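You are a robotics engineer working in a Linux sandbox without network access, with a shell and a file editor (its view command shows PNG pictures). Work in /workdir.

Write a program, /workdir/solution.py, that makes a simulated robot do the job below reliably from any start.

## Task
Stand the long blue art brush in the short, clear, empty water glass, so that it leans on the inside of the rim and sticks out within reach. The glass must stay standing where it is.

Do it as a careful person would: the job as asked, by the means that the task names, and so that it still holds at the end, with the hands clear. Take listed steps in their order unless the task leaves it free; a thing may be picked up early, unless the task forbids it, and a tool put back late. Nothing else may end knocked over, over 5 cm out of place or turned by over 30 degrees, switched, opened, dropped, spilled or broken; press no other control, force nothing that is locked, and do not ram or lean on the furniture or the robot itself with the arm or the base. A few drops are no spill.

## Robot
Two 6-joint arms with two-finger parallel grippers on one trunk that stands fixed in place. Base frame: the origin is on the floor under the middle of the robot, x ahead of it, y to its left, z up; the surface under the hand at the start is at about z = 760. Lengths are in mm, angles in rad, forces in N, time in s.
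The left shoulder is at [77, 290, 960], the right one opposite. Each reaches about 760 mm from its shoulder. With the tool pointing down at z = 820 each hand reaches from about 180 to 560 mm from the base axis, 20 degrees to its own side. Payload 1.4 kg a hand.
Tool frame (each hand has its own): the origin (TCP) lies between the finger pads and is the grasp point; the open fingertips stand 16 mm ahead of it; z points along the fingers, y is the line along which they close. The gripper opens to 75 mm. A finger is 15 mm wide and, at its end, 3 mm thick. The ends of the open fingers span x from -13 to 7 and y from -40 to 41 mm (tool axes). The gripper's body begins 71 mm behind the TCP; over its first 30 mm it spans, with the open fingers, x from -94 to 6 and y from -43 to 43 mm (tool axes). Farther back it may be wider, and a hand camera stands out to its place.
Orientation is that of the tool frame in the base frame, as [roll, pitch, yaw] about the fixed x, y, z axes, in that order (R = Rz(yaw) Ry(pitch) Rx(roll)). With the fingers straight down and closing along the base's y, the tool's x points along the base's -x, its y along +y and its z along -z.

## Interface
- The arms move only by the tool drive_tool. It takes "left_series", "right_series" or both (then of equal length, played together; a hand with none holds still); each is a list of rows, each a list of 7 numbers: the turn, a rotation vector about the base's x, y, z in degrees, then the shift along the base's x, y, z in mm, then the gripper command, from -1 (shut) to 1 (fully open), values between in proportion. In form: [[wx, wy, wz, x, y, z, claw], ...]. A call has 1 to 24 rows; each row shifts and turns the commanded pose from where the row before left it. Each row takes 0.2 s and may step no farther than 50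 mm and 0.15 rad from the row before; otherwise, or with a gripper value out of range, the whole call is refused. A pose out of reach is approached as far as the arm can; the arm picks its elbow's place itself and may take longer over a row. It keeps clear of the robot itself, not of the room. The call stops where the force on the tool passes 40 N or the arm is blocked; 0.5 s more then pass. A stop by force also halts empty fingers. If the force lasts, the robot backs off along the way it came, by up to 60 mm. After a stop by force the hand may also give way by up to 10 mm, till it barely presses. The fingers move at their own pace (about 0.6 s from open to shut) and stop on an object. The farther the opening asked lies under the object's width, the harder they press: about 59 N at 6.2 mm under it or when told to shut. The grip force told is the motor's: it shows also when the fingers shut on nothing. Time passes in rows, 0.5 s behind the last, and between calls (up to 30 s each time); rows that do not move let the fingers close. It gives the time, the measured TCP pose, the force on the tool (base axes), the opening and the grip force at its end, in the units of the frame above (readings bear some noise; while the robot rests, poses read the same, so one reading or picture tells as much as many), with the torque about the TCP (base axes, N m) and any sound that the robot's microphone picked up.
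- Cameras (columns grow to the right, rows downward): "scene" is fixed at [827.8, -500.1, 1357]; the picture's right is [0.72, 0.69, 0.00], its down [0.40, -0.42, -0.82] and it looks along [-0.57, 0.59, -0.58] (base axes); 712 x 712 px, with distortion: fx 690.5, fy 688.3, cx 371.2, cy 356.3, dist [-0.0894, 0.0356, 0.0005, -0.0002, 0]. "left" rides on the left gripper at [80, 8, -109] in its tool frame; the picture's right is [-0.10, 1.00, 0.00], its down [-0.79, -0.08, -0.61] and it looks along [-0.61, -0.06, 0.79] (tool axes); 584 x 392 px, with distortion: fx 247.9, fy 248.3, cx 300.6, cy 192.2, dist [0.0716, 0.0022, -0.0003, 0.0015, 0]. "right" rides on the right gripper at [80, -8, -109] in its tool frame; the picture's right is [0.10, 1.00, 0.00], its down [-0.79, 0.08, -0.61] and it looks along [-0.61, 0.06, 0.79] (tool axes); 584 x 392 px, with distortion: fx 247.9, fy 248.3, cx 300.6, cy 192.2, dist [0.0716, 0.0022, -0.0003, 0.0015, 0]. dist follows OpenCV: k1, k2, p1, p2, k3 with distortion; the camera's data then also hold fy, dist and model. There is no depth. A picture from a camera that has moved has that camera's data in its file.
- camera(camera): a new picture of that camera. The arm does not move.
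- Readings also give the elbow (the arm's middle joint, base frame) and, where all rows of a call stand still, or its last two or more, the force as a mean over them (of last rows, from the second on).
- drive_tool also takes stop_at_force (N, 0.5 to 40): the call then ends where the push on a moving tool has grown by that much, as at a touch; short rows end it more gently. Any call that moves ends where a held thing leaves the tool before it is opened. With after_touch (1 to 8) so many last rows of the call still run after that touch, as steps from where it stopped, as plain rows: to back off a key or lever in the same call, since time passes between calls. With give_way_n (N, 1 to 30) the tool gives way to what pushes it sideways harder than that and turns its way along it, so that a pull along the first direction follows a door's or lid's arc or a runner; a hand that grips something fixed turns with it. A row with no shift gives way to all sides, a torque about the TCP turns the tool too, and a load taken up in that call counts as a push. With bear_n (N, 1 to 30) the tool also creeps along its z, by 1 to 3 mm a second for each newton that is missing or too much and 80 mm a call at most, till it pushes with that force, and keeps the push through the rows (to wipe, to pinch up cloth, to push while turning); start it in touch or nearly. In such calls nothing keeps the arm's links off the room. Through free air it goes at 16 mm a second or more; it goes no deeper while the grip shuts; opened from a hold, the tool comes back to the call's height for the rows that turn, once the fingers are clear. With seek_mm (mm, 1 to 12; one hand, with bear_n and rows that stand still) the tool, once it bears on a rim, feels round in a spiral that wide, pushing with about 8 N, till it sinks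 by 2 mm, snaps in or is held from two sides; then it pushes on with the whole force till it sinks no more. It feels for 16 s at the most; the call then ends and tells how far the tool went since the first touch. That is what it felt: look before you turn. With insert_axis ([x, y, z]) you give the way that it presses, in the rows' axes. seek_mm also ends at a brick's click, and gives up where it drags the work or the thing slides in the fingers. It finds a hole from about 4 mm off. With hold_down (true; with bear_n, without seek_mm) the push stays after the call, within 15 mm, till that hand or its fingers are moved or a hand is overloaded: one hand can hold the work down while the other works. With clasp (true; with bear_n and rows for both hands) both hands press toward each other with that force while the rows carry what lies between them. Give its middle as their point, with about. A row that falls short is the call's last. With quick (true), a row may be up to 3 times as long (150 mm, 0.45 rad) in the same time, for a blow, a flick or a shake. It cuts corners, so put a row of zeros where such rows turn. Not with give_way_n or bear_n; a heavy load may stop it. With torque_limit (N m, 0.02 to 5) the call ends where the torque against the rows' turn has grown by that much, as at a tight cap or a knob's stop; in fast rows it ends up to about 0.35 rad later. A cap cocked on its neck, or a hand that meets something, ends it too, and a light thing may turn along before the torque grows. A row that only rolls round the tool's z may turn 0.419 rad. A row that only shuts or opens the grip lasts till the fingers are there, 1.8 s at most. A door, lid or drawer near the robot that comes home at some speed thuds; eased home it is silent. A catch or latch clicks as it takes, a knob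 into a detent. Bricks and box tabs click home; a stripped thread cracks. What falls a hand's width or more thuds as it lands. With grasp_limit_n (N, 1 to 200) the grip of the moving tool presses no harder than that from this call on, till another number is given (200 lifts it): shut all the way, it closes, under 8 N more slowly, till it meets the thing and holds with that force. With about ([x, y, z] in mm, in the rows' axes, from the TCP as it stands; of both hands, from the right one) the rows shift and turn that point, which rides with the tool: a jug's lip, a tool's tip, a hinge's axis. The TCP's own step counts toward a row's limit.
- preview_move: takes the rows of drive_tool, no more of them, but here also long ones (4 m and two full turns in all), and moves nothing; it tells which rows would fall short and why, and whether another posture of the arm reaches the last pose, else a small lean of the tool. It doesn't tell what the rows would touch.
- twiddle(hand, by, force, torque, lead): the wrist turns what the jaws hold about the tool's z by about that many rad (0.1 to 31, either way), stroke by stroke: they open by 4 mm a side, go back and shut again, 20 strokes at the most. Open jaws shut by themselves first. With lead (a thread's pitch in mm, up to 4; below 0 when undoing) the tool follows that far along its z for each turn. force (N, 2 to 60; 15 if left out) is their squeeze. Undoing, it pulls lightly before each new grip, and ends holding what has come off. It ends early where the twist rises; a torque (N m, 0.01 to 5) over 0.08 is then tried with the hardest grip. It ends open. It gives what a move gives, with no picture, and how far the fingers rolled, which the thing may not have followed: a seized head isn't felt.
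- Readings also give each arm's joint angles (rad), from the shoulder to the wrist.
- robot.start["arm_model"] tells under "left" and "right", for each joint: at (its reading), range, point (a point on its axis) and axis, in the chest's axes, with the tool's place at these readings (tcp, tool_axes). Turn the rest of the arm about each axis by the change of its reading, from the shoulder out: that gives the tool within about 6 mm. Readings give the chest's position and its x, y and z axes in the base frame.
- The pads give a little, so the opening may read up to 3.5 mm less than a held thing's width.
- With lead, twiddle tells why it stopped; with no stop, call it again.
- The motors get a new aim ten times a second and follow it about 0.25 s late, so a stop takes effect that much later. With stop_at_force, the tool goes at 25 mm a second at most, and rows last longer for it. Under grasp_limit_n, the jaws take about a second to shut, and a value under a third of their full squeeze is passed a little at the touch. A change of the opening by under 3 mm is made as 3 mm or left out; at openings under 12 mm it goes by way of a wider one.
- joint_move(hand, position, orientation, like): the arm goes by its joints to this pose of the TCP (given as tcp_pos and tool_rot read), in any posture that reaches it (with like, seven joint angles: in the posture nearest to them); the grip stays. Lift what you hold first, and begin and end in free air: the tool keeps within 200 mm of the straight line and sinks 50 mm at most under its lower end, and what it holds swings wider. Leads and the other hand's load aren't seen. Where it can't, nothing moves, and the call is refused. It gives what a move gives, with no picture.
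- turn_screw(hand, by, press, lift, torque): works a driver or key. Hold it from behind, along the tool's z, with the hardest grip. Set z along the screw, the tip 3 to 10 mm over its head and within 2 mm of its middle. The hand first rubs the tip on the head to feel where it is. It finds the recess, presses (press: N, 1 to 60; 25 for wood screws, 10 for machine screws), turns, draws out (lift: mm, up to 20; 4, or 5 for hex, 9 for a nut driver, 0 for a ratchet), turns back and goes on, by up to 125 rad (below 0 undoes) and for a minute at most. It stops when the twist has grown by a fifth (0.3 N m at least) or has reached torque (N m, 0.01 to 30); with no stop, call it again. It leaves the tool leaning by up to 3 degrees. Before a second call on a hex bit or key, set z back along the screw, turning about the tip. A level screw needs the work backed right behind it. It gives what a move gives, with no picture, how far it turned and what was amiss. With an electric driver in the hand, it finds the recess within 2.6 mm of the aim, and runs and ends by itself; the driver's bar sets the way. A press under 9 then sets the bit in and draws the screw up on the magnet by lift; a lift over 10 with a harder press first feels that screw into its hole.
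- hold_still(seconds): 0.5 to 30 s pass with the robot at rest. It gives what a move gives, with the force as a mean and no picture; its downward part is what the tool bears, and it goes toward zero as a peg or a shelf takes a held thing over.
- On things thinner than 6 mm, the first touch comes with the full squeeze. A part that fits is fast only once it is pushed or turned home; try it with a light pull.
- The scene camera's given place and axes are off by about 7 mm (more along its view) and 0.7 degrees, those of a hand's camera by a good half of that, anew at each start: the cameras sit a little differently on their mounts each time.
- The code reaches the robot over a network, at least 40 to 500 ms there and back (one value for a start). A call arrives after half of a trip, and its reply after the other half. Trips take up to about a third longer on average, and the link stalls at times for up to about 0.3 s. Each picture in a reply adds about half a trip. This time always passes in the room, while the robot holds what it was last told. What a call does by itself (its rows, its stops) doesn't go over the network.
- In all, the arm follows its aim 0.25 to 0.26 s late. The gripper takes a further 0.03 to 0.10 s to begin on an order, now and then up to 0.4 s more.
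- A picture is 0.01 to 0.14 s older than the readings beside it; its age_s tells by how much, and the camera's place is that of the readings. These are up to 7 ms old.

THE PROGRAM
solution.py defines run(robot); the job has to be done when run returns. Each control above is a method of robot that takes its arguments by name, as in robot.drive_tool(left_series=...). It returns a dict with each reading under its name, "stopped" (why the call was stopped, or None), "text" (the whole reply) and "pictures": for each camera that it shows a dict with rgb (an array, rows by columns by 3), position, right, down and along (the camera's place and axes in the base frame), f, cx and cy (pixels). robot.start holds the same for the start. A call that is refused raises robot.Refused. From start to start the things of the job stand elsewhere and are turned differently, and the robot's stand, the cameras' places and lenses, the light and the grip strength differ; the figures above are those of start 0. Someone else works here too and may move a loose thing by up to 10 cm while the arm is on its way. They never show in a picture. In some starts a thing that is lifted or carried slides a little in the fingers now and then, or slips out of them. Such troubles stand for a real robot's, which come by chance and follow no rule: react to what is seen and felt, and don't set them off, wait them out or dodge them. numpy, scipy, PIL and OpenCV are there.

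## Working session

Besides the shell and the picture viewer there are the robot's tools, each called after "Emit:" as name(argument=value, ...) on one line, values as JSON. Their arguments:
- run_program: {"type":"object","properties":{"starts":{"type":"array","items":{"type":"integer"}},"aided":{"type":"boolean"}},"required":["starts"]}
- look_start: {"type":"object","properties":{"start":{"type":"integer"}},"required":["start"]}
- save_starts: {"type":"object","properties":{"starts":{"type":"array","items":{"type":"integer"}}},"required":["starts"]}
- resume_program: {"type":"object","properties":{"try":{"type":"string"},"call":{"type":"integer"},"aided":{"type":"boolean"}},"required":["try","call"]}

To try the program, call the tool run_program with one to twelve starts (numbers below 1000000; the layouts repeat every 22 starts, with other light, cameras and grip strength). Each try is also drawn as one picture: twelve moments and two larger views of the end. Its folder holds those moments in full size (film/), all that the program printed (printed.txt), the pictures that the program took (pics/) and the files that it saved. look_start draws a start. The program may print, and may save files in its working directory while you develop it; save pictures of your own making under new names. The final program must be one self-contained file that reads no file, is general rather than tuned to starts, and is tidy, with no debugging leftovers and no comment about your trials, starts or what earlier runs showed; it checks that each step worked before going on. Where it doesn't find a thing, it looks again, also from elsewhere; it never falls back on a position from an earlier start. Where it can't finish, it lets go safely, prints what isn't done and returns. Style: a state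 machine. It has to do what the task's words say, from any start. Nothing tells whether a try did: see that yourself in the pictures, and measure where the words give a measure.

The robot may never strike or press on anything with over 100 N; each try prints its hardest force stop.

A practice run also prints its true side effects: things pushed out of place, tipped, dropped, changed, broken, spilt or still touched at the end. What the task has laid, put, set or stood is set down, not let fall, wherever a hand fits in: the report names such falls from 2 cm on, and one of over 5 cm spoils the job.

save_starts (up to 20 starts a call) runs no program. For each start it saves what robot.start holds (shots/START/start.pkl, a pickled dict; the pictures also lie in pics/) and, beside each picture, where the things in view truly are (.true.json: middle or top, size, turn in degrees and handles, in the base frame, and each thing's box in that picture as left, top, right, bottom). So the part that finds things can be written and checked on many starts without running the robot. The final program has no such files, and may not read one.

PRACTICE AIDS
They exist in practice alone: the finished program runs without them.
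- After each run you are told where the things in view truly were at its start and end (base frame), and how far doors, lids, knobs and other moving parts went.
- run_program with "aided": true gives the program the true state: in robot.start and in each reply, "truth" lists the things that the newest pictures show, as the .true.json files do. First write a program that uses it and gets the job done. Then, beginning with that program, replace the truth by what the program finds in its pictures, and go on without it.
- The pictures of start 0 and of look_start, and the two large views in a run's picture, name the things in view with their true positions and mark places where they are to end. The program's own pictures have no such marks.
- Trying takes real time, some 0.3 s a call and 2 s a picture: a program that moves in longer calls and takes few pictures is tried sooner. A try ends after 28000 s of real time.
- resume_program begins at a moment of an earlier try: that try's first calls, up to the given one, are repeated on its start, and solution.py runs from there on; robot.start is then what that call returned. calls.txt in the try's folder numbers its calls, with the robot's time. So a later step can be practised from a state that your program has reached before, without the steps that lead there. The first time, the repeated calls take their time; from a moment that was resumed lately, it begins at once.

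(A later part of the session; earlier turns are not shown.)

View /workdir/runs/032_start330/film.png

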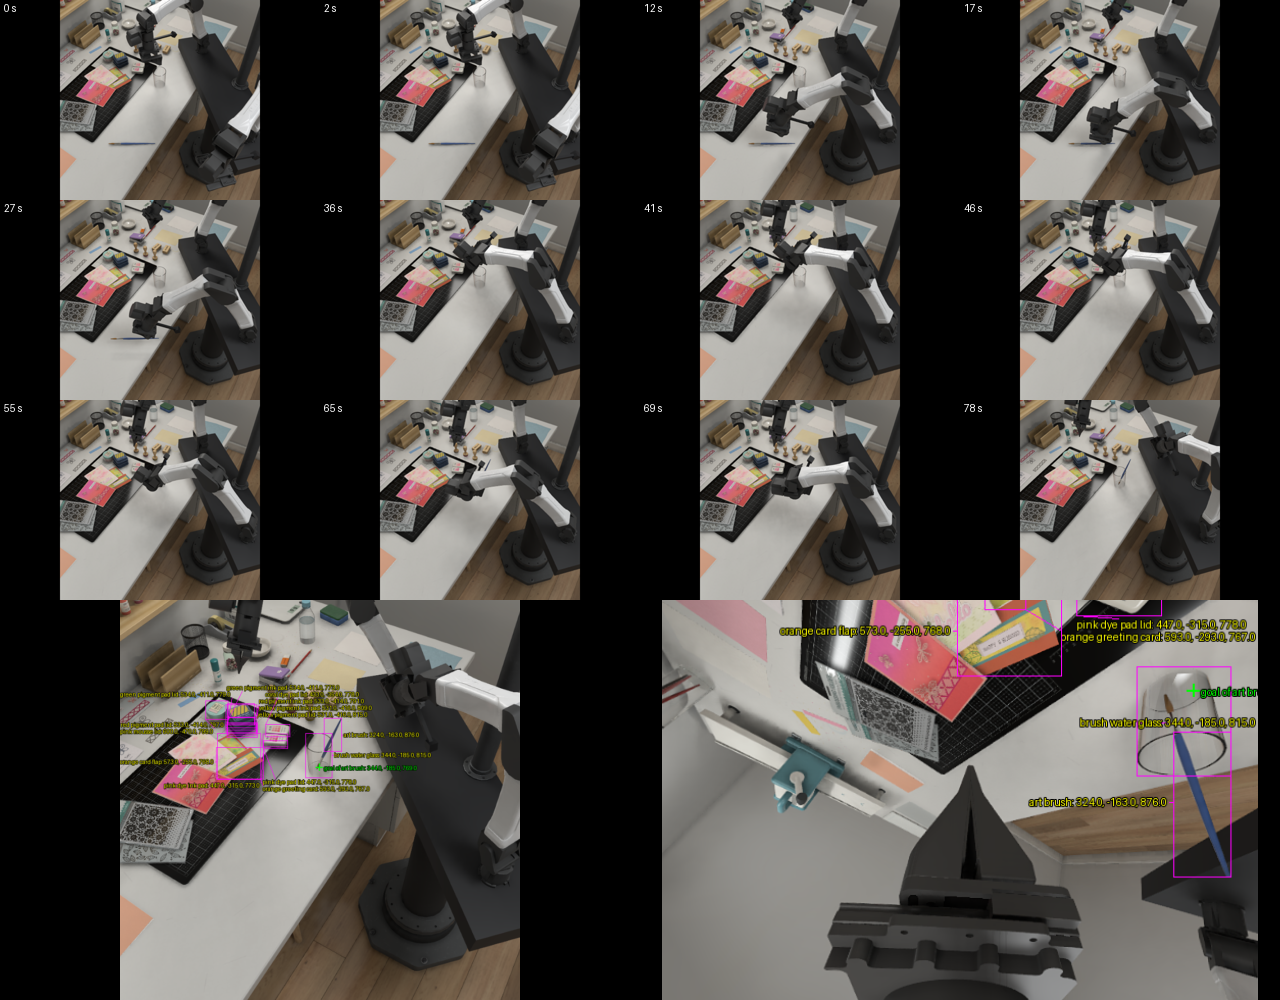

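Emit:
run_program(starts=[333,334,335,336,337,338,339,340,341,342,343], aided=false)

```text
start 333: the program ran to its end; ended at 102 s after 57 calls; force stops 0; side effects: none; picture: runs/033_start333/film.png
truly, at the start (base frame, mm): art brush middle [627.0, 128.0, 765.0], turned -142.0 degrees; water jar top [455.0, 6.0, 769.0], turned 116.0 degrees; brush water glass middle [455.0, 6.0, 815.0], turned 116.0 degrees; yellow blending tool middle [357.0, -364.0, 796.0], turned -135.0 degrees; pink dye pad lid middle [483.0, -280.0, 778.0], turned -111.0 degrees; pink dye ink pad middle [483.0, -280.0, 773.0], turned -111.0 degrees; coral dye pad lid middle [468.0, -318.0, 778.0], turned -111.0 degrees; coral dye ink pad middle [468.0, -318.0, 773.0], turned -111.0 degrees; wooden stamp middle [269.0, -417.0, 772.0], turned -127.0 degrees; pink blending tool middle [407.0, -414.0, 796.0], turned -135.0 degrees; orange card flap middle [608.0, -219.0, 768.0], turned to -0.0 degrees (shut 0.0, open 178.0); wooden stamp middle [325.0, -452.0, 772.0], turned -141.0 degrees
truly, at the end (base frame, mm): art brush middle [444.0, -19.0, 868.0], turned -111.0 degrees; water jar top [455.0, 6.0, 769.0], turned 116.0 degrees; brush water glass middle [455.0, 6.0, 815.0], turned 116.0 degrees; leaf folder flap middle [846.0, -12.0, 769.0], turned to -0.0 degrees (shut 0.0, open 178.0); leaf embossing folder middle [846.0, -12.0, 767.0], turned -104.0 degrees; flower folder flap middle [844.0, -60.0, 774.0], turned to -0.0 degrees (shut 0.0, open 178.0); flower embossing folder middle [844.0, -60.0, 772.0], turned -113.0 degrees; pink dye pad lid middle [483.0, -280.0, 778.0], turned -111.0 degrees; pink dye ink pad middle [483.0, -280.0, 773.0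], turned -111.0 degrees
truly, parts that move: orange card flap turns from 0 (shut) to 178 (open) degrees: -0 at the start, -0 to -0 on the way, -0 at the end; pale pink greeting card front turns from 0 (shut) to 178 (open) degrees: -0 at the start, -0 to -0 on the way, -0 at the end; leaf folder flap turns from 0 (shut) to 178 (open) degrees: -0 at the start, -0 to -0 on the way, -0 at the end; flower folder flap turns from 0 (shut) to 178 (open) degrees: -0 at the start, -0 to -0 on the way, -0 at the end; dragonfly greeting card front turns from 0 (shut) to 178 (open) degrees: -0 at the start, -0 to -0 on the way, -0 at the end
survey
plan
post_lookout
approach
descend
  the brush is not under the hand
step_back
survey
plan
post_lookout
approach
descend
pinch
carry
aim
insert
release
verify
finish
Done: the brush stands in the glass and leans on the rim.

start 334: the program ran to its end; ended at 57 s after 43 calls; force stops 0; side effects: none; picture: runs/033_start334/film.png
truly, at the start (base frame, mm): art brush middle [623.0, 62.0, 765.0], turned 161.0 degrees; water jar top [536.0, -97.0, 769.0], turned 60.0 degrees; brush water glass middle [536.0, -97.0, 815.0], turned 60.0 degrees; yellow blending tool middle [393.0, -399.0, 796.0], turned -135.0 degrees; pink dye pad lid middle [518.0, -315.0, 778.0], turned -111.0 degrees; pink dye ink pad middle [518.0, -315.0, 773.0], turned -111.0 degrees; coral dye pad lid middle [504.0, -353.0, 778.0], turned -111.0 degrees; coral dye ink pad middle [504.0, -353.0, 773.0], turned -111.0 degrees; wooden stamp middle [304.0, -452.0, 772.0], turned -127.0 degrees; pink blending tool middle [442.0, -449.0, 796.0], turned -135.0 degrees; wooden stamp middle [361.0, -488.0, 772.0], turned -141.0 degrees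; orange card flap middle [643.0, -255.0, 768.0], turned to -0.0 degrees (shut 0.0, open 178.0); yellow pigment pad lid middle [602.0, -415.0, 815.0], turned -164.0 degrees; yellow pigment ink pad middle [602.0, -415.0, 809.0], turned -164.0 degrees; orange greeting card middle [664.0, -293.0, 767.0], turned -156.0 degrees; red pigment pad lid middle [604.0, -414.0, 797.0], turned -159.0 degrees
truly, at the end (base frame, mm): art brush middle [526.0, -73.0, 869.0], turned 111.0 degrees; water jar top [536.0, -97.0, 769.0], turned 60.0 degrees; coral dye pad lid middle [504.0, -353.0, 778.0], turned -111.0 degrees; pink dye pad lid middle [518.0, -315.0, 778.0], turned -111.0 degrees; brush water glass middle [536.0, -97.0, 815.0], turned 60.0 degrees; yellow pigment pad lid middle [602.0, -415.0, 815.0], turned -164.0 degrees; yellow pigment ink pad middle [602.0, -415.0, 809.0], turned -164.0 degrees; red pigment pad lid middle [604.0, -414.0, 797.0], turned -159.0 degrees; red pigment ink pad middle [604.0, -414.0, 791.0], turned -159.0 degrees; green pigment pad lid middle [605.0, -411.0, 779.0], turned -157.0 degrees; green pigment ink pad middle [605.0, -411.0, 773.0], turned -157.0 degrees; pink mousse lid middle [671.0, -470.0, 799.0], turned -133.0 degrees; orange card flap middle [643.0, -255.0, 768.0], turned to -0.0 degrees (shut 0.0, open 178.0); pink mousse jar middle [671.0, -470.0, 784.0], turned -133.0 degrees; orange greeting card middle [664.0, -293.0, 767.0], turned -156.0 degrees; glue stick middle [651.0, -643.0, 808.0], turned -135.0 degrees
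truly, parts that move: orange card flap turns from 0 (shut) to 178 (open) degrees: -0 at the start, -0 to -0 on the way, -0 at the end; leaf folder flap turns from 0 (shut) to 178 (open) degrees: -0 at the start, -0 to -0 on the way, -0 at the end; flower folder flap turns from 0 (shut) to 178 (open) degrees: -0 at the start, -0 to -0 on the way, -0 at the end; dragonfly greeting card front turns from 0 (shut) to 178 (open) degrees: -0 at the start, -0 to -0 on the way, -0 at the end; pale pink greeting card front turns from 0 (shut) to 178 (open) degrees: -0 at the start, -0 to -0 on the way, -0 at the end
survey
plan
post_lookout
approach
descend
pinch
carry
aim
insert
release
verify
finish
Done: the brush stands in the glass and leans on the rim.

start 335: the program ran to its end; ended at 72 s after 41 calls; force stops 0; side effects: none; picture: runs/033_start335/film.png
truly, at the start (base frame, mm): art brush middle [483.0, 84.0, 765.0], turned -101.0 degrees; water jar top [355.0, -116.0, 769.0], turned 17.0 degrees; brush water glass middle [355.0, -116.0, 815.0], turned 17.0 degrees; pink dye pad lid middle [483.0, -351.0, 778.0], turned -111.0 degrees; pink dye ink pad middle [483.0, -351.0, 773.0], turned -111.0 degrees; yellow blending tool middle [357.0, -435.0, 796.0], turned -135.0 degrees; coral dye pad lid middle [468.0, -389.0, 778.0], turned -111.0 degrees; coral dye ink pad middle [468.0, -389.0, 773.0], turned -111.0 degrees; orange card flap middle [608.0, -290.0, 768.0], turned to -0.0 degrees (shut 0.0, open 178.0); pink blending tool middle [407.0, -484.0, 796.0], turned -135.0 degrees; wooden stamp middle [269.0, -488.0, 772.0], turned -127.0 degrees
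truly, at the end (base frame, mm): art brush middle [329.0, -123.0, 868.0], turned -160.0 degrees; water jar top [355.0, -116.0, 769.0], turned 17.0 degrees; brush water glass middle [355.0, -116.0, 815.0], turned 17.0 degrees; orange card flap middle [608.0, -290.0, 768.0], turned to -0.0 degrees (shut 0.0, open 178.0); orange greeting card middle [629.0, -328.0, 767.0], turned -156.0 degrees; glass craft mat middle [702.0, -281.0, 763.0], turned -135.0 degrees; pale pink greeting card front middle [700.0, -355.0, 771.0], turned to -0.0 degrees (shut 0.0, open 178.0); pale pink greeting card middle [700.0, -355.0, 770.0], turned -149.0 degrees; dragonfly greeting card front middle [739.0, -246.0, 771.0], turned to -0.0 degrees (shut 0.0, open 178.0); dragonfly greeting card middle [739.0, -246.0, 769.0], turned -130.0 degrees; wooden stamp middle [269.0, -488.0, 772.0], turned -127.0 degrees
truly, parts that move: orange card flap turns from 0 (shut) to 178 (open) degrees: -0 at the start, -0 to -0 on the way, -0 at the end; pale pink greeting card front turns from 0 (shut) to 178 (open) degrees: -0 at the start, -0 to -0 on the way, -0 at the end; dragonfly greeting card front turns from 0 (shut) to 178 (open) degrees: -0 at the start, -0 to -0 on the way, -0 at the end; leaf folder flap turns from 0 (shut) to 178 (open) degrees: -0 at the start, -0 to -0 on the way, -0 at the end; flower folder flap turns from 0 (shut) to 178 (open) degrees: -0 at the start, -0 to -0 on the way, -0 at the end
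survey
plan
post_lookout
approach
descend
pinch
carry
aim
insert
release
verify
finish
Done: the brush stands in the glass and leans on the rim.

start 336: the program ran to its end; ended at 96 s after 60 calls; force stops 0; side effects: none; picture: runs/033_start336/film.png
truly, at the start (base frame, mm): art brush middle [482.0, 1.0, 765.0], turned -4.0 degrees; water jar top [397.0, -212.0, 769.0], turned -32.0 degrees; brush water glass middle [397.0, -212.0, 815.0], turned -32.0 degrees; yellow blending tool middle [357.0, -435.0, 796.0], turned -135.0 degrees; pink dye pad lid middle [483.0, -351.0, 778.0], turned -111.0 degrees; pink dye ink pad middle [483.0, -351.0, 773.0], turned -111.0 degrees; coral dye pad lid middle [468.0, -389.0, 778.0], turned -111.0 degrees; coral dye ink pad middle [468.0, -389.0, 773.0], turned -111.0 degrees; pink blending tool middle [407.0, -484.0, 796.0], turned -135.0 degrees; wooden stamp middle [269.0, -488.0, 772.0], turned -127.0 degrees; wooden stamp middle [325.0, -523.0, 772.0], turned -141.0 degrees; yellow pigment pad lid middle [567.0, -451.0, 815.0], turned -164.0 degrees; orange card flap middle [608.0, -290.0, 768.0], turned to -0.0 degrees (shut 0.0, open 178.0); yellow pigment ink pad middle [567.0, -451.0, 809.0], turned -164.0 degrees; white blending tool middle [458.0, -532.0, 796.0], turned -135.0 degrees; red pigment pad lid middle [569.0, -449.0, 797.0], turned -159.0 degrees
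truly, at the end (base frame, mm): art brush middle [424.0, -218.0, 868.0], turned -6.0 degrees; water jar top [397.0, -212.0, 769.0], turned -32.0 degrees; brush water glass middle [397.0, -212.0, 815.0], turned -32.0 degrees; yellow blending tool middle [357.0, -435.0, 796.0], turned -135.0 degrees; coral dye pad lid middle [468.0, -389.0, 778.0], turned -111.0 degrees; pink dye pad lid middle [483.0, -351.0, 778.0], turned -111.0 degrees; pink blending tool middle [407.0, -484.0, 796.0], turned -135.0 degrees; pink dye ink pad middle [483.0, -351.0, 773.0], turned -111.0 degrees; yellow pigment pad lid middle [567.0, -451.0, 815.0], turned -164.0 degrees; yellow pigment ink pad middle [567.0, -451.0, 809.0], turned -164.0 degrees; white blending tool middle [458.0, -532.0, 796.0], turned -135.0 degrees; red pigment pad lid middle [569.0, -449.0, 797.0], turned -159.0 degrees; red pigment ink pad middle [569.0, -449.0, 791.0], turned -159.0 degrees; green pigment pad lid middle [569.0, -446.0, 779.0], turned -157.0 degrees; green pigment ink pad middle [569.0, -446.0, 773.0], turned -157.0 degrees; orange card flap middle [608.0, -290.0, 768.0], turned to -0.0 degrees (shut 0.0, open 178.0)
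truly, parts that move: orange card flap turns from 0 (shut) to 178 (open) degrees: -0 at the start, -0 to -0 on the way, -0 at the end; dragonfly greeting card front turns from 0 (shut) to 178 (open) degrees: -0 at the start, -0 to -0 on the way, -0 at the end; leaf folder flap turns from 0 (shut) to 178 (open) degrees: -0 at the start, -0 to -0 on the way, -0 at the end; flower folder flap turns from 0 (shut) to 178 (open) degrees: -0 at the start, -0 to -0 on the way, -0 at the end; punch lever turns from 0 (shut) to 15 (open) degrees: -0 at the start, -0 to -0 on the way, -0 at the end; pale pink greeting card front turns from 0 (shut) to 178 (open) degrees: -0 at the start, -0 to -0 on the way, -0 at the end
survey
plan
post_lookout
approach
descend
  the brush is not under the hand
step_back
survey
plan
post_lookout
  the free hand found no place from which it sees the glass
make_room
survey
plan
post_lookout
approach
descend
pinch
carry
aim
insert
release
verify
finish
Done: the brush stands in the glass and leans on the rim.

start 337: the program ran to its end; ended at 76 s after 51 calls; force stops 0; side effects: none; picture: runs/033_start337/film.png
truly, at the start (base frame, mm): art brush middle [421.0, 107.0, 765.0], turned 51.0 degrees; water jar top [371.0, -42.0, 769.0], turned 37.0 degrees; brush water glass middle [371.0, -42.0, 815.0], turned 37.0 degrees; pink dye pad lid middle [412.0, -280.0, 778.0], turned -111.0 degrees; pink dye ink pad middle [412.0, -280.0, 773.0], turned -111.0 degrees; coral dye pad lid middle [397.0, -318.0, 778.0], turned -111.0 degrees; coral dye ink pad middle [397.0, -318.0, 773.0], turned -111.0 degrees; yellow blending tool middle [286.0, -364.0, 796.0], turned -135.0 degrees; orange card flap middle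 [537.0, -219.0, 768.0], turned to -0.0 degrees (shut 0.0, open 178.0); pink blending tool middle [336.0, -414.0, 796.0], turned -135.0 degrees; orange greeting card middle [558.0, -258.0, 767.0], turned -156.0 degrees; yellow pigment pad lid middle [496.0, -380.0, 815.0], turned -164.0 degrees; yellow pigment ink pad middle [496.0, -380.0, 809.0], turned -164.0 degrees; red pigment pad lid middle [498.0, -379.0, 797.0], turned -159.0 degrees; red pigment ink pad middle [498.0, -379.0, 791.0], turned -159.0 degrees; green pigment pad lid middle [499.0, -375.0, 779.0], turned -157.0 degrees
truly, at the end (base frame, mm): art brush middle [345.0, -34.0, 869.0], turned 167.0 degrees; water jar top [371.0, -42.0, 769.0], turned 37.0 degrees; orange card flap middle [537.0, -219.0, 768.0], turned to -0.0 degrees (shut 0.0, open 178.0); pink dye ink pad middle [412.0, -280.0, 773.0], turned -111.0 degrees; brush water glass middle [371.0, -42.0, 815.0], turned 37.0 degrees; glass craft mat middle [631.0, -210.0, 763.0], turned -135.0 degrees; dragonfly greeting card front middle [669.0, -175.0, 771.0], turned to -0.0 degrees (shut 0.0, open 178.0); dragonfly greeting card middle [668.0, -175.0, 769.0], turned -130.0 degrees; flower folder flap middle [773.0, -60.0, 774.0], turned to -0.0 degrees (shut 0.0, open 178.0); flower embossing folder middle [773.0, -60.0, 772.0], turned -113.0 degrees; leaf folder flap middle [775.0, -12.0, 769.0], turned to -0.0 degrees (shut 0.0, open 178.0); leaf embossing folder middle [775.0, -12.0, 767.0], turned -104.0 degrees
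truly, parts that move: orange card flap turns from 0 (shut) to 178 (open) degrees: -0 at the start, -0 to -0 on the way, -0 at the end; pale pink greeting card front turns from 0 (shut) to 178 (open) degrees: -0 at the start, -0 to -0 on the way, -0 at the end; dragonfly greeting card front turns from 0 (shut) to 178 (open) degrees: -0 at the start, -0 to -0 on the way, -0 at the end; flower folder flap turns from 0 (shut) to 178 (open) degrees: -0 at the start, -0 to -0 on the way, -0 at the end; leaf folder flap turns from 0 (shut) to 178 (open) degrees: -0 at the start, -0 to -0 on the way, -0 at the end; peach card blank front turns from 0 (shut) to 178 (open) degrees: 2.4 at the start, 2.4 to 2.4 on the way, 2.4 at the end
survey
plan
post_lookout
approach
descend
pinch
carry
aim
replan
post_lookout
carry
aim
insert
release
verify
finish
Done: the brush stands in the glass and leans on the rim.

start 338: the program ran to its end; ended at 58 s after 43 calls; force stops 0; side effects: none; picture: runs/033_start338/film.png
truly, at the start (base frame, mm): art brush middle [540.0, 50.0, 765.0], turned -22.0 degrees; water jar top [419.0, -47.0, 769.0], turned -75.0 degrees; brush water glass middle [419.0, -47.0, 815.0], turned -75.0 degrees; pink dye pad lid middle [483.0, -280.0, 778.0], turned -111.0 degrees; pink dye ink pad middle [483.0, -280.0, 773.0], turned -111.0 degrees; yellow blending tool middle [357.0, -364.0, 796.0], turned -135.0 degrees; coral dye pad lid middle [468.0, -318.0, 778.0], turned -111.0 degrees; coral dye ink pad middle [468.0, -318.0, 773.0], turned -111.0 degrees; pink blending tool middle [407.0, -414.0, 796.0], turned -135.0 degrees; wooden stamp middle [269.0, -417.0, 772.0], turned -127.0 degrees; orange card flap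 middle [608.0, -219.0, 768.0], turned to -0.0 degrees (shut 0.0, open 178.0); wooden stamp middle [325.0, -452.0, 772.0], turned -141.0 degrees; orange greeting card middle [629.0, -258.0, 767.0], turned -156.0 degrees; yellow pigment pad lid middle [567.0, -380.0, 815.0], turned -164.0 degrees; yellow pigment ink pad middle [567.0, -380.0, 809.0], turned -164.0 degrees; red pigment pad lid middle [569.0, -379.0, 797.0], turned -159.0 degrees
truly, at the end (base frame, mm): art brush middle [396.0, -33.0, 868.0], turned -27.0 degrees; water jar top [419.0, -47.0, 769.0], turned -75.0 degrees; pink dye pad lid middle [483.0, -280.0, 778.0], turned -111.0 degrees; coral dye pad lid middle [468.0, -318.0, 778.0], turned -111.0 degrees; yellow pigment pad lid middle [567.0, -380.0, 815.0], turned -164.0 degrees; pink dye ink pad middle [483.0, -280.0, 773.0], turned -111.0 degrees; coral dye ink pad middle [468.0, -318.0, 773.0], turned -111.0 degrees; brush water glass middle [419.0, -47.0, 815.0], turned -75.0 degrees; yellow pigment ink pad middle [567.0, -380.0, 809.0], turned -164.0 degrees; red pigment pad lid middle [569.0, -379.0, 797.0], turned -159.0 degrees; red pigment ink pad middle [569.0, -379.0, 791.0], turned -159.0 degrees; green pigment pad lid middle [569.0, -375.0, 779.0], turned -157.0 degrees; orange card flap middle [608.0, -219.0, 768.0], turned to -0.0 degrees (shut 0.0, open 178.0); green pigment ink pad middle [569.0, -375.0, 773.0], turned -157.0 degrees; orange greeting card middle [629.0, -258.0, 767.0], turned -156.0 degrees; pink mousse lid middle [635.0, -435.0, 799.0], turned -133.0 degrees
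truly, parts that move: orange card flap turns from 0 (shut) to 178 (open) degrees: -0 at the start, -0 to -0 on the way, -0 at the end; dragonfly greeting card front turns from 0 (shut) to 178 (open) degrees: -0 at the start, -0 to -0 on the way, -0 at the end
survey
plan
post_lookout
approach
descend
pinch
carry
aim
insert
release
verify
finish
Done: the brush stands in the glass and leans on the rim.

start 339: the program ran to its end; ended at 141 s after 106 calls; force stops 0; side effects: none; picture: runs/033_start339/film.png
truly, at the start (base frame, mm): art brush middle [622.0, 113.0, 765.0], turned 86.0 degrees; water jar top [429.0, -40.0, 769.0], turned -139.0 degrees; brush water glass middle [429.0, -40.0, 815.0], turned -139.0 degrees; pink dye pad lid middle [447.0, -315.0, 778.0], turned -111.0 degrees; pink dye ink pad middle [447.0, -315.0, 773.0], turned -111.0 degrees; coral dye pad lid middle [433.0, -354.0, 778.0], turned -111.0 degrees; coral dye ink pad middle [433.0, -354.0, 773.0], turned -111.0 degrees; orange card flap middle [573.0, -255.0, 768.0], turned to -0.0 degrees (shut 0.0, open 178.0); yellow blending tool middle [322.0, -400.0, 796.0], turned -135.0 degrees; orange greeting card middle [593.0, -293.0, 767.0], turned -156.0 degrees; pink blending tool middle [371.0, -449.0, 796.0], turned -135.0 degrees; yellow pigment pad lid middle [531.0, -416.0, 815.0], turned -164.0 degrees; yellow pigment ink pad middle [531.0, -416.0, 809.0], turned -164.0 degrees; red pigment pad lid middle [533.0, -414.0, 797.0], turned -159.0 degrees; red pigment ink pad middle [533.0, -414.0, 791.0], turned -159.0 degrees; glass craft mat middle [666.0, -246.0, 763.0], turned -135.0 degrees
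truly, at the end (base frame, mm): art brush middle [406.0, -54.0, 869.0], turned -148.0 degrees; water jar top [429.0, -40.0, 769.0], turned -139.0 degrees; brush water glass middle [429.0, -40.0, 815.0], turned -139.0 degrees; pink dye pad lid middle [447.0, -315.0, 778.0], turned -111.0 degrees; pink dye ink pad middle [447.0, -315.0, 773.0], turned -111.0 degrees; orange card flap middle [573.0, -255.0, 768.0], turned to -0.0 degrees (shut 0.0, open 178.0); orange greeting card middle [593.0, -293.0, 767.0], turned -156.0 degrees; pale pink greeting card front middle [665.0, -320.0, 771.0], turned to -0.0 degrees (shut 0.0, open 178.0); pale pink greeting card middle [665.0, -320.0, 770.0], turned -149.0 degrees; glass craft mat middle [666.0, -246.0, 763.0], turned -135.0 degrees; dragonfly greeting card front middle [704.0, -210.0, 771.0], turned to -0.0 degrees (shut 0.0, open 178.0); dragonfly greeting card middle [704.0, -210.0, 769.0], turned -130.0 degrees
truly, parts that move: orange card flap turns from 0 (shut) to 178 (open) degrees: -0 at the start, -0 to -0 on the way, -0 at the end; dragonfly greeting card front turns from 0 (shut) to 178 (open) degrees: -0 at the start, -0 to -0 on the way, -0 at the end; pale pink greeting card front turns from 0 (shut) to 178 (open) degrees: -0 at the start, -0 to -0 on the way, -0 at the end; flower folder flap turns from 0 (shut) to 178 (open) degrees: -0 at the start, -0 to -0 on the way, -0 at the end; leaf folder flap turns from 0 (shut) to 178 (open) degrees: -0 at the start, -0 to -0 on the way, -0 at the end; peach card blank front turns from 0 (shut) to 178 (open) degrees: 2.4 at the start, 2.4 to 2.4 on the way, 2.4 at the end
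survey
plan
post_lookout
approach
descend
  the brush is not under the hand
step_back
survey
plan
approach
descend
slide
step_back
survey
plan
post_lookout
approach
descend
pinch
  a move was halted (stopped in row 9 (left hand): the held thing left the tool; the commanded pose is now the measured one)
recover
  the brush is not in the fingers
step_back
survey
plan
post_lookout
approach
descend
pinch
carry
aim
insert
release
verify
finish
Done: the brush stands in the glass and leans on the rim.

start 340: the program ran to its end; ended at 131 s after 78 calls; force stops 0; side effects: none; picture: runs/033_start340/film.png
truly, at the start (base frame, mm): art brush middle [506.0, 103.0, 765.0], turned -79.0 degrees; water jar top [386.0, -114.0, 769.0], turned -49.0 degrees; brush water glass middle [386.0, -114.0, 815.0], turned -49.0 degrees; yellow blending tool middle [357.0, -364.0, 796.0], turned -135.0 degrees; pink dye pad lid middle [483.0, -280.0, 778.0], turned -111.0 degrees; pink dye ink pad middle [483.0, -280.0, 773.0], turned -111.0 degrees; coral dye pad lid middle [468.0, -318.0, 778.0], turned -111.0 degrees; coral dye ink pad middle [468.0, -318.0, 773.0], turned -111.0 degrees; pink blending tool middle [407.0, -414.0, 796.0], turned -135.0 degrees; wooden stamp middle [269.0, -417.0, 772.0], turned -127.0 degrees; wooden stamp middle [325.0, -452.0, 772.0], turned -141.0 degrees; orange card flap middle [608.0, -219.0, 768.0], turned to -0.0 degrees (shut 0.0, open 178.0); yellow pigment pad lid middle [567.0, -380.0, 815.0], turned -164.0 degrees; yellow pigment ink pad middle [567.0, -380.0, 809.0], turned -164.0 degrees; red pigment pad lid middle [569.0, -379.0, 797.0], turned -159.0 degrees; white blending tool middle [458.0, -461.0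, 796.0], turned -135.0 degrees
truly, at the end (base frame, mm): art brush middle [358.0, -116.0, 868.0], turned -179.0 degrees; water jar top [386.0, -114.0, 769.0], turned -49.0 degrees; brush water glass middle [386.0, -114.0, 815.0], turned -49.0 degrees; yellow blending tool middle [357.0, -364.0, 796.0], turned -135.0 degrees; pink dye pad lid middle [483.0, -280.0, 778.0], turned -111.0 degrees; pink dye ink pad middle [483.0, -280.0, 773.0], turned -111.0 degrees; coral dye pad lid middle [468.0, -318.0, 778.0], turned -111.0 degrees; coral dye ink pad middle [468.0, -318.0, 773.0], turned -111.0 degrees; orange card flap middle [608.0, -219.0, 768.0], turned to -0.0 degrees (shut 0.0, open 178.0); pink blending tool middle [407.0, -414.0, 796.0], turned -135.0 degrees; wooden stamp middle [269.0, -417.0, 772.0], turned -127.0 degrees; dragonfly greeting card front middle [739.0, -175.0, 771.0], turned to -0.0 degrees (shut 0.0, open 178.0); orange greeting card middle [629.0, -258.0, 767.0], turned -156.0 degrees; dragonfly greeting card middle [739.0, -175.0, 769.0], turned -130.0 degrees; glass craft mat middle [702.0, -210.0, 763.0], turned -135.0 degrees; wooden stamp middle [325.0, -452.0, 772.0], turned -141.0 degrees
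truly, parts that move: orange card flap turns from 0 (shut) to 178 (open) degrees: -0 at the start, -0 to -0 on the way, -0 at the end; pale pink greeting card front turns from 0 (shut) to 178 (open) degrees: -0 at the start, -0 to -0 on the way, -0 at the end; dragonfly greeting card front turns from 0 (shut) to 178 (open) degrees: -0 at the start, -0 to -0 on the way, -0 at the end; leaf folder flap turns from 0 (shut) to 178 (open) degrees: -0 at the start, -0 to -0 on the way, -0 at the end; flower folder flap turns from 0 (shut) to 178 (open) degrees: -0 at the start, -0 to -0 on the way, -0 at the end
survey
plan
post_lookout
approach
descend
pinch
carry
  a move was halted (stopped in row 6 (left hand): the held thing left the tool; the commanded pose is now the measured one)
recover
  the brush is not in the fingers
step_back
survey
plan
post_lookout
approach
descend
pinch
carry
aim
replan
post_lookout
carry
aim
insert
release
verify
finish
Done: the brush stands in the glass and leans on the rim.

start 341: the program ran to its end; ended at 78 s after 43 calls; force stops 0; side effects: none; picture: runs/033_start341/film.png
truly, at the start (base frame, mm): art brush middle [523.0, 112.0, 765.0], turned 10.0 degrees; water jar top [443.0, -69.0, 769.0], turned -116.0 degrees; brush water glass middle [443.0, -69.0, 815.0], turned -116.0 degrees; yellow blending tool middle [392.0, -329.0, 796.0], turned -135.0 degrees; pink dye pad lid middle [518.0, -245.0, 778.0], turned -111.0 degrees; pink dye ink pad middle [518.0, -245.0, 773.0], turned -111.0 degrees; coral dye pad lid middle [503.0, -283.0, 778.0], turned -111.0 degrees; coral dye ink pad middle [503.0, -283.0, 773.0], turned -111.0 degrees; wooden stamp middle [304.0, -382.0, 772.0], turned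 -127.0 degrees; pink blending tool middle [442.0, -378.0, 796.0], turned -135.0 degrees; wooden stamp middle [361.0, -417.0, 772.0], turned -141.0 degrees; orange card flap middle [643.0, -184.0, 768.0], turned to -0.0 degrees (shut 0.0, open 178.0); yellow pigment pad lid middle [602.0, -345.0, 815.0], turned -164.0 degrees; yellow pigment ink pad middle [602.0, -345.0, 809.0], turned -164.0 degrees; white blending tool middle [494.0, -426.0, 796.0], turned -135.0 degrees; red pigment pad lid middle [604.0, -344.0, 797.0], turned -159.0 degrees
truly, at the end (base frame, mm): art brush middle [419.0, -58.0, 868.0], turned -24.0 degrees; water jar top [443.0, -69.0, 769.0], turned -116.0 degrees; pink dye pad lid middle [518.0, -245.0, 778.0], turned -111.0 degrees; coral dye pad lid middle [503.0, -283.0, 778.0], turned -111.0 degrees; yellow pigment pad lid middle [602.0, -345.0, 815.0], turned -164.0 degrees; pink dye ink pad middle [518.0, -245.0, 773.0], turned -111.0 degrees; yellow pigment ink pad middle [602.0, -345.0, 809.0], turned -164.0 degrees; coral dye ink pad middle [503.0, -283.0, 773.0], turned -111.0 degrees; red pigment pad lid middle [604.0, -344.0, 797.0], turned -159.0 degrees; red pigment ink pad middle [604.0, -344.0, 791.0], turned -159.0 degrees; brush water glass middle [443.0, -69.0, 815.0], turned -116.0 degrees; green pigment pad lid middle [605.0, -340.0, 779.0], turned -157.0 degrees; orange card flap middle [643.0, -184.0, 768.0], turned to -0.0 degrees (shut 0.0, open 178.0); yellow blending tool middle [392.0, -329.0, 796.0], turned -135.0 degrees; green pigment ink pad middle [605.0, -340.0, 773.0], turned -157.0 degrees; pink blending tool middle [442.0, -378.0, 796.0], turned -135.0 degrees
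truly, parts that move: orange card flap turns from 0 (shut) to 178 (open) degrees: -0 at the start, -0 to -0 on the way, -0 at the end
survey
plan
post_lookout
approach
descend
pinch
carry
aim
insert
release
verify
finish
Done: the brush stands in the glass and leans on the rim.

start 342: the program ran to its end; ended at 84 s after 47 calls; force stops 0; side effects: none; picture: runs/033_start342/film.png
truly, at the start (base frame, mm): art brush middle [609.0, 163.0, 765.0], turned 75.0 degrees; water jar top [411.0, -111.0, 769.0], turned 74.0 degrees; brush water glass middle [411.0, -111.0, 815.0], turned 74.0 degrees; yellow blending tool middle [357.0, -364.0, 796.0], turned -135.0 degrees; pink dye pad lid middle [483.0, -280.0, 778.0], turned -111.0 degrees; pink dye ink pad middle [483.0, -280.0, 773.0], turned -111.0 degrees; coral dye pad lid middle [468.0, -318.0, 778.0], turned -111.0 degrees; coral dye ink pad middle [468.0, -318.0, 773.0], turned -111.0 degrees; wooden stamp middle [269.0, -417.0, 772.0], turned -127.0 degrees; pink blending tool middle [407.0, -414.0, 796.0], turned -135.0 degrees; wooden stamp middle [325.0, -453.0, 772.0], turned -141.0 degrees; orange card flap middle [608.0, -219.0, 768.0], turned to -0.0 degrees (shut 0.0, open 178.0)
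truly, at the end (base frame, mm): art brush middle [399.0, -86.0, 869.0], turned 134.0 degrees; water jar top [411.0, -111.0, 769.0], turned 74.0 degrees; pink dye pad lid middle [483.0, -280.0, 778.0], turned -111.0 degrees; coral dye pad lid middle [468.0, -318.0, 778.0], turned -111.0 degrees; pink dye ink pad middle [483.0, -280.0, 773.0], turned -111.0 degrees; brush water glass middle [411.0, -111.0, 815.0], turned 74.0 degrees; orange card flap middle [608.0, -219.0, 768.0], turned to -0.0 degrees (shut 0.0, open 178.0); pale pink greeting card front middle [700.0, -284.0, 771.0], turned to -0.0 degrees (shut 0.0, open 178.0); glass craft mat middle [702.0, -210.0, 763.0], turned -135.0 degrees; dragonfly greeting card front middle [739.0, -175.0, 771.0], turned to -0.0 degrees (shut 0.0, open 178.0); dragonfly greeting card middle [739.0, -175.0, 769.0], turned -130.0 degrees
truly, parts that move: orange card flap turns from 0 (shut) to 178 (open) degrees: -0 at the start, -0 to -0 on the way, -0 at the end; pale pink greeting card front turns from 0 (shut) to 178 (open) degrees: -0 at the start, -0 to -0 on the way, -0 at the end; leaf folder flap turns from 0 (shut) to 178 (open) degrees: -0 at the start, -0 to -0 on the way, -0 at the end; dragonfly greeting card front turns from 0 (shut) to 178 (open) degrees: -0 at the start, -0 to -0 on the way, -0 at the end; peach card blank front turns from 0 (shut) to 178 (open) degrees: 2.4 at the start, 2.4 to 2.4 on the way, 2.4 at the end; flower folder flap turns from 0 (shut) to 178 (open) degrees: -0 at the start, -0 to -0 on the way, -0 at the end
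survey
plan
post_lookout
approach
descend
pinch
carry
aim
insert
release
verify
finish
Done: the brush stands in the glass and leans on the rim.

start 343: the program ran to its end; ended at 81 s after 44 calls; force stops 0; side effects: none; picture: runs/033_start343/film.png
truly, at the start (base frame, mm): art brush middle [513.0, 35.0, 765.0], turned 86.0 degrees; brush water glass middle [349.0, -98.0, 815.0], turned 71.0 degrees; pink dye pad lid middle [483.0, -351.0, 778.0], turned -111.0 degrees; pink dye ink pad middle [483.0, -351.0, 773.0], turned -111.0 degrees; coral dye pad lid middle [468.0, -389.0, 778.0], turned -111.0 degrees; coral dye ink pad middle [468.0, -389.0, 773.0], turned -111.0 degrees; yellow blending tool middle [357.0, -435.0, 796.0], turned -135.0 degrees; orange card flap middle [608.0, -290.0, 768.0], turned to -0.0 degrees (shut 0.0, open 178.0); pink blending tool middle [407.0, -484.0, 796.0], turned -135.0 degrees; orange greeting card middle [629.0, -328.0, 767.0], turned -156.0 degrees; yellow pigment pad lid middle [567.0, -451.0, 815.0], turned -164.0 degrees; yellow pigment ink pad middle [567.0, -451.0, 809.0], turned -164.0 degrees; red pigment pad lid middle [569.0, -450.0, 797.0], turned -159.0 degrees; red pigment ink pad middle [569.0, -450.0, 791.0], turned -159.0 degrees; green pigment pad lid middle [569.0, -446.0, 779.0], turned -157.0 degrees; wooden stamp middle [325.0, -523.0, 772.0], turned -141.0 degrees
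truly, at the end (base frame, mm): art brush middle [332.0, -77.0, 868.0], turned 136.0 degrees; water jar top [349.0, -98.0, 769.0], turned 71.0 degrees; pink dye ink pad middle [483.0, -351.0, 773.0], turned -111.0 degrees; brush water glass middle [349.0, -98.0, 815.0], turned 71.0 degrees; orange card flap middle [608.0, -290.0, 768.0], turned to -0.0 degrees (shut 0.0, open 178.0); orange greeting card middle [629.0, -328.0, 767.0], turned -156.0 degrees; glass craft mat middle [702.0, -281.0, 763.0], turned -135.0 degrees; pale pink greeting card front middle [700.0, -355.0, 771.0], turned to -0.0 degrees (shut 0.0, open 178.0); pale pink greeting card middle [700.0, -355.0, 770.0], turned -149.0 degrees; dragonfly greeting card front middle [739.0, -246.0, 771.0], turned to -0.0 degrees (shut 0.0, open 178.0); dragonfly greeting card middle [739.0, -246.0, 769.0], turned -130.0 degrees
truly, parts that move: orange card flap turns from 0 (shut) to 178 (open) degrees: -0 at the start, -0 to -0 on the way, -0 at the end; pale pink greeting card front turns from 0 (shut) to 178 (open) degrees: -0 at the start, -0 to -0 on the way, -0 at the end; leaf folder flap turns from 0 (shut) to 178 (open) degrees: -0 at the start, -0 to -0 on the way, -0 at the end; flower folder flap turns from 0 (shut) to 178 (open) degrees: -0 at the start, -0 to -0 on the way, -0 at the end; dragonfly greeting card front turns from 0 (shut) to 178 (open) degrees: -0 at the start, -0 to -0 on the way, -0 at the end
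survey
plan
post_lookout
approach
descend
pinch
carry
aim
insert
release
verify
finish
Done: the brush stands in the glass and leans on the rim.
```

View /workdir/runs/033_start339/film.png

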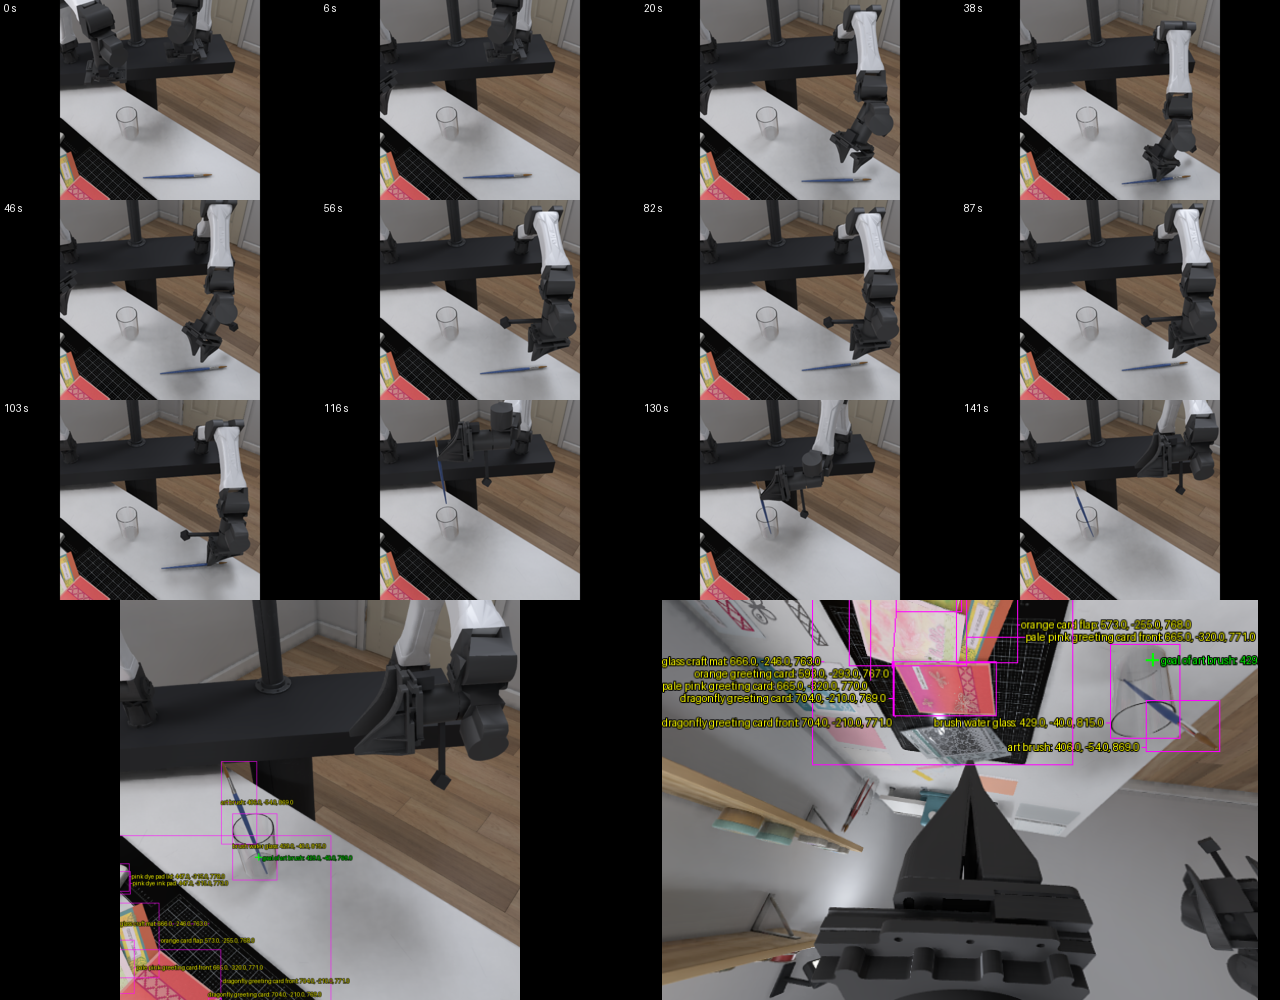

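View /workdir/runs/033_start340/film.png

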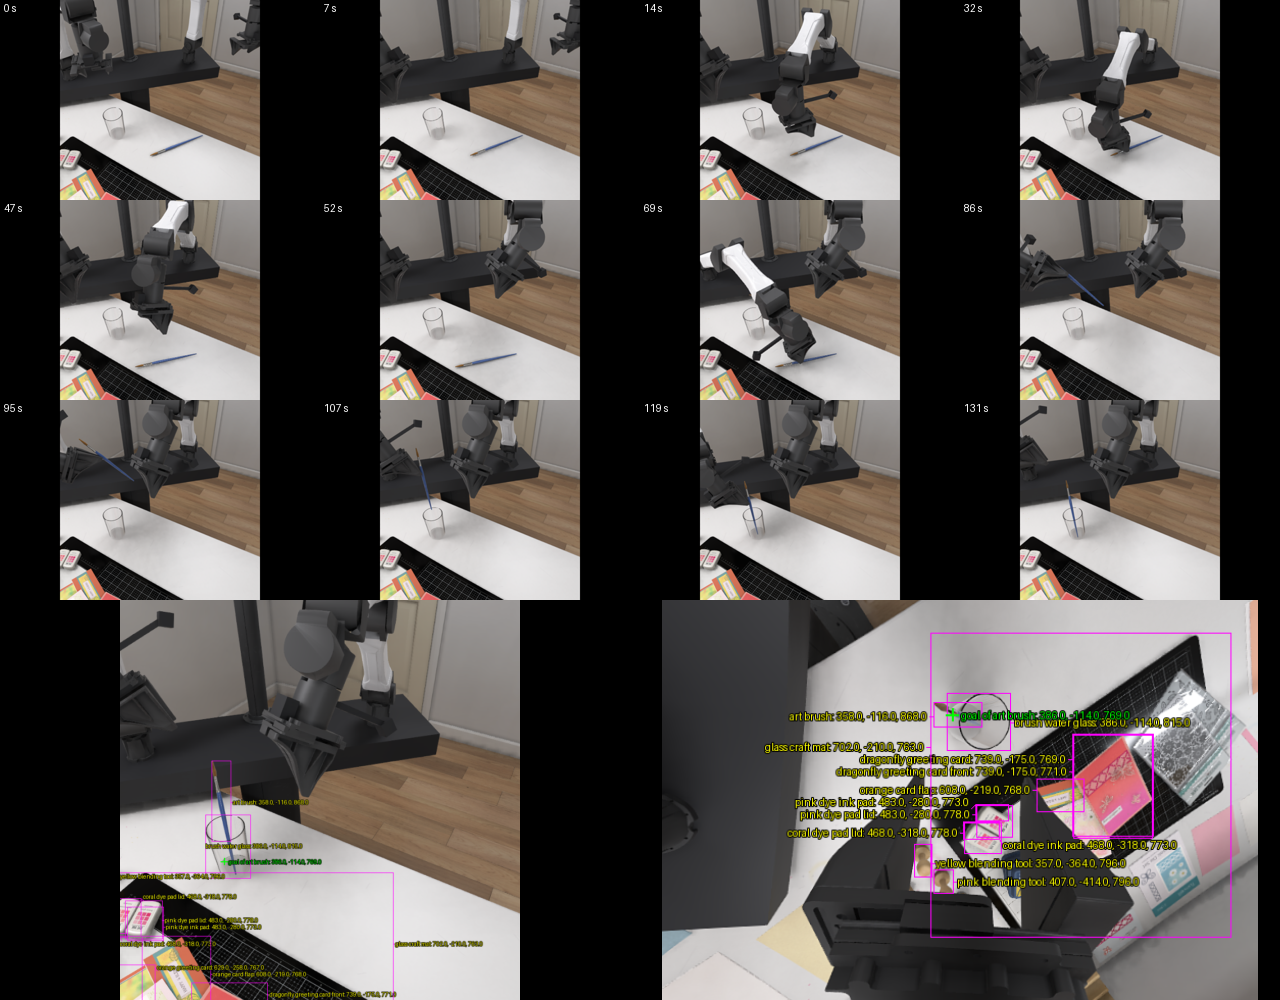

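```bash
cd /workdir; cat runs/033_start340/calls.txt | cut -c1-200 | sed -n 1,45p; echo; cat runs/033_start339/calls.txt | cut -c1-200 | sed -n 14,75p; cmp solution.py runs/033_start343/solution.py && echo same; grep -n -i -E "open\(|truth|pickle|imwrite|debug|trial|start [0-9]" solution.py
```

```text
1 0.3 s camera
2 2.2 s camera
3 7.2 s drive_tool
4 7.5 s camera
5 8.0 s camera
6 13.6 s drive_tool
7 13.8 s camera
8 14.3 s camera
9 17.0 s drive_tool
10 17.4 s camera
11 19.0 s drive_tool
12 20.9 s drive_tool
13 22.3 s drive_tool
14 23.5 s drive_tool
15 23.8 s camera
16 25.9 s drive_tool
17 27.4 s drive_tool
18 28.8 s drive_tool
19 30.4 s drive_tool
20 31.9 s drive_tool
21 38.9 s drive_tool
22 41.5 s drive_tool
23 41.9 s camera
24 45.1 s drive_tool
25 47.1 s drive_tool
26 47.5 s camera
27 48.9 s camera
28 51.6 s drive_tool
29 51.9 s camera
30 52.4 s camera
31 56.5 s drive_tool
32 56.8 s camera
33 57.2 s camera
34 60.0 s drive_tool
35 60.3 s camera
36 62.0 s drive_tool
37 64.0 s drive_tool
38 65.5 s drive_tool
39 66.8 s drive_tool
40 67.1 s camera
41 69.3 s drive_tool
42 70.8 s drive_tool
43 72.5 s drive_tool
44 73.9 s drive_tool
45 76.0 s drive_tool

14 19.5 s camera
15 19.6 s camera
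16 21.9 s drive_tool
17 22.9 s drive_tool
18 22.9 s camera
19 24.0 s drive_tool
20 25.7 s drive_tool
21 26.9 s drive_tool
22 28.0 s drive_tool
23 29.0 s drive_tool
24 29.0 s camera
25 30.7 s drive_tool
26 31.8 s drive_tool
27 33.0 s drive_tool
28 34.0 s drive_tool
29 35.9 s drive_tool
30 37.8 s drive_tool
31 38.9 s drive_tool
32 39.9 s drive_tool
33 41.8 s drive_tool
34 43.2 s drive_tool
35 44.8 s drive_tool
36 44.8 s camera
37 46.0 s camera
38 48.6 s drive_tool
39 48.7 s camera
40 48.8 s camera
41 55.1 s drive_tool
42 55.9 s drive_tool
43 55.9 s camera
44 56.1 s camera
45 58.1 s drive_tool
46 58.2 s camera
47 59.2 s drive_tool
48 61.0 s drive_tool
49 62.1 s drive_tool
50 63.3 s drive_tool
51 64.2 s drive_tool
52 64.3 s camera
53 65.9 s drive_tool
54 67.1 s drive_tool
55 68.2 s drive_tool
56 69.6 s drive_tool
57 70.7 s drive_tool
58 77.4 s drive_tool
59 80.5 s drive_tool
60 81.9 s drive_tool
61 81.9 s camera
62 83.3 s camera
63 84.0 s camera
64 84.2 s camera
65 87.2 s drive_tool
66 87.2 s camera
67 87.4 s camera
68 89.9 s drive_tool
69 89.9 s camera
70 91.0 s drive_tool
71 92.5 s drive_tool
72 93.7 s drive_tool
73 94.6 s drive_tool
74 94.7 s camera
75 96.5 s drive_tool
same
```

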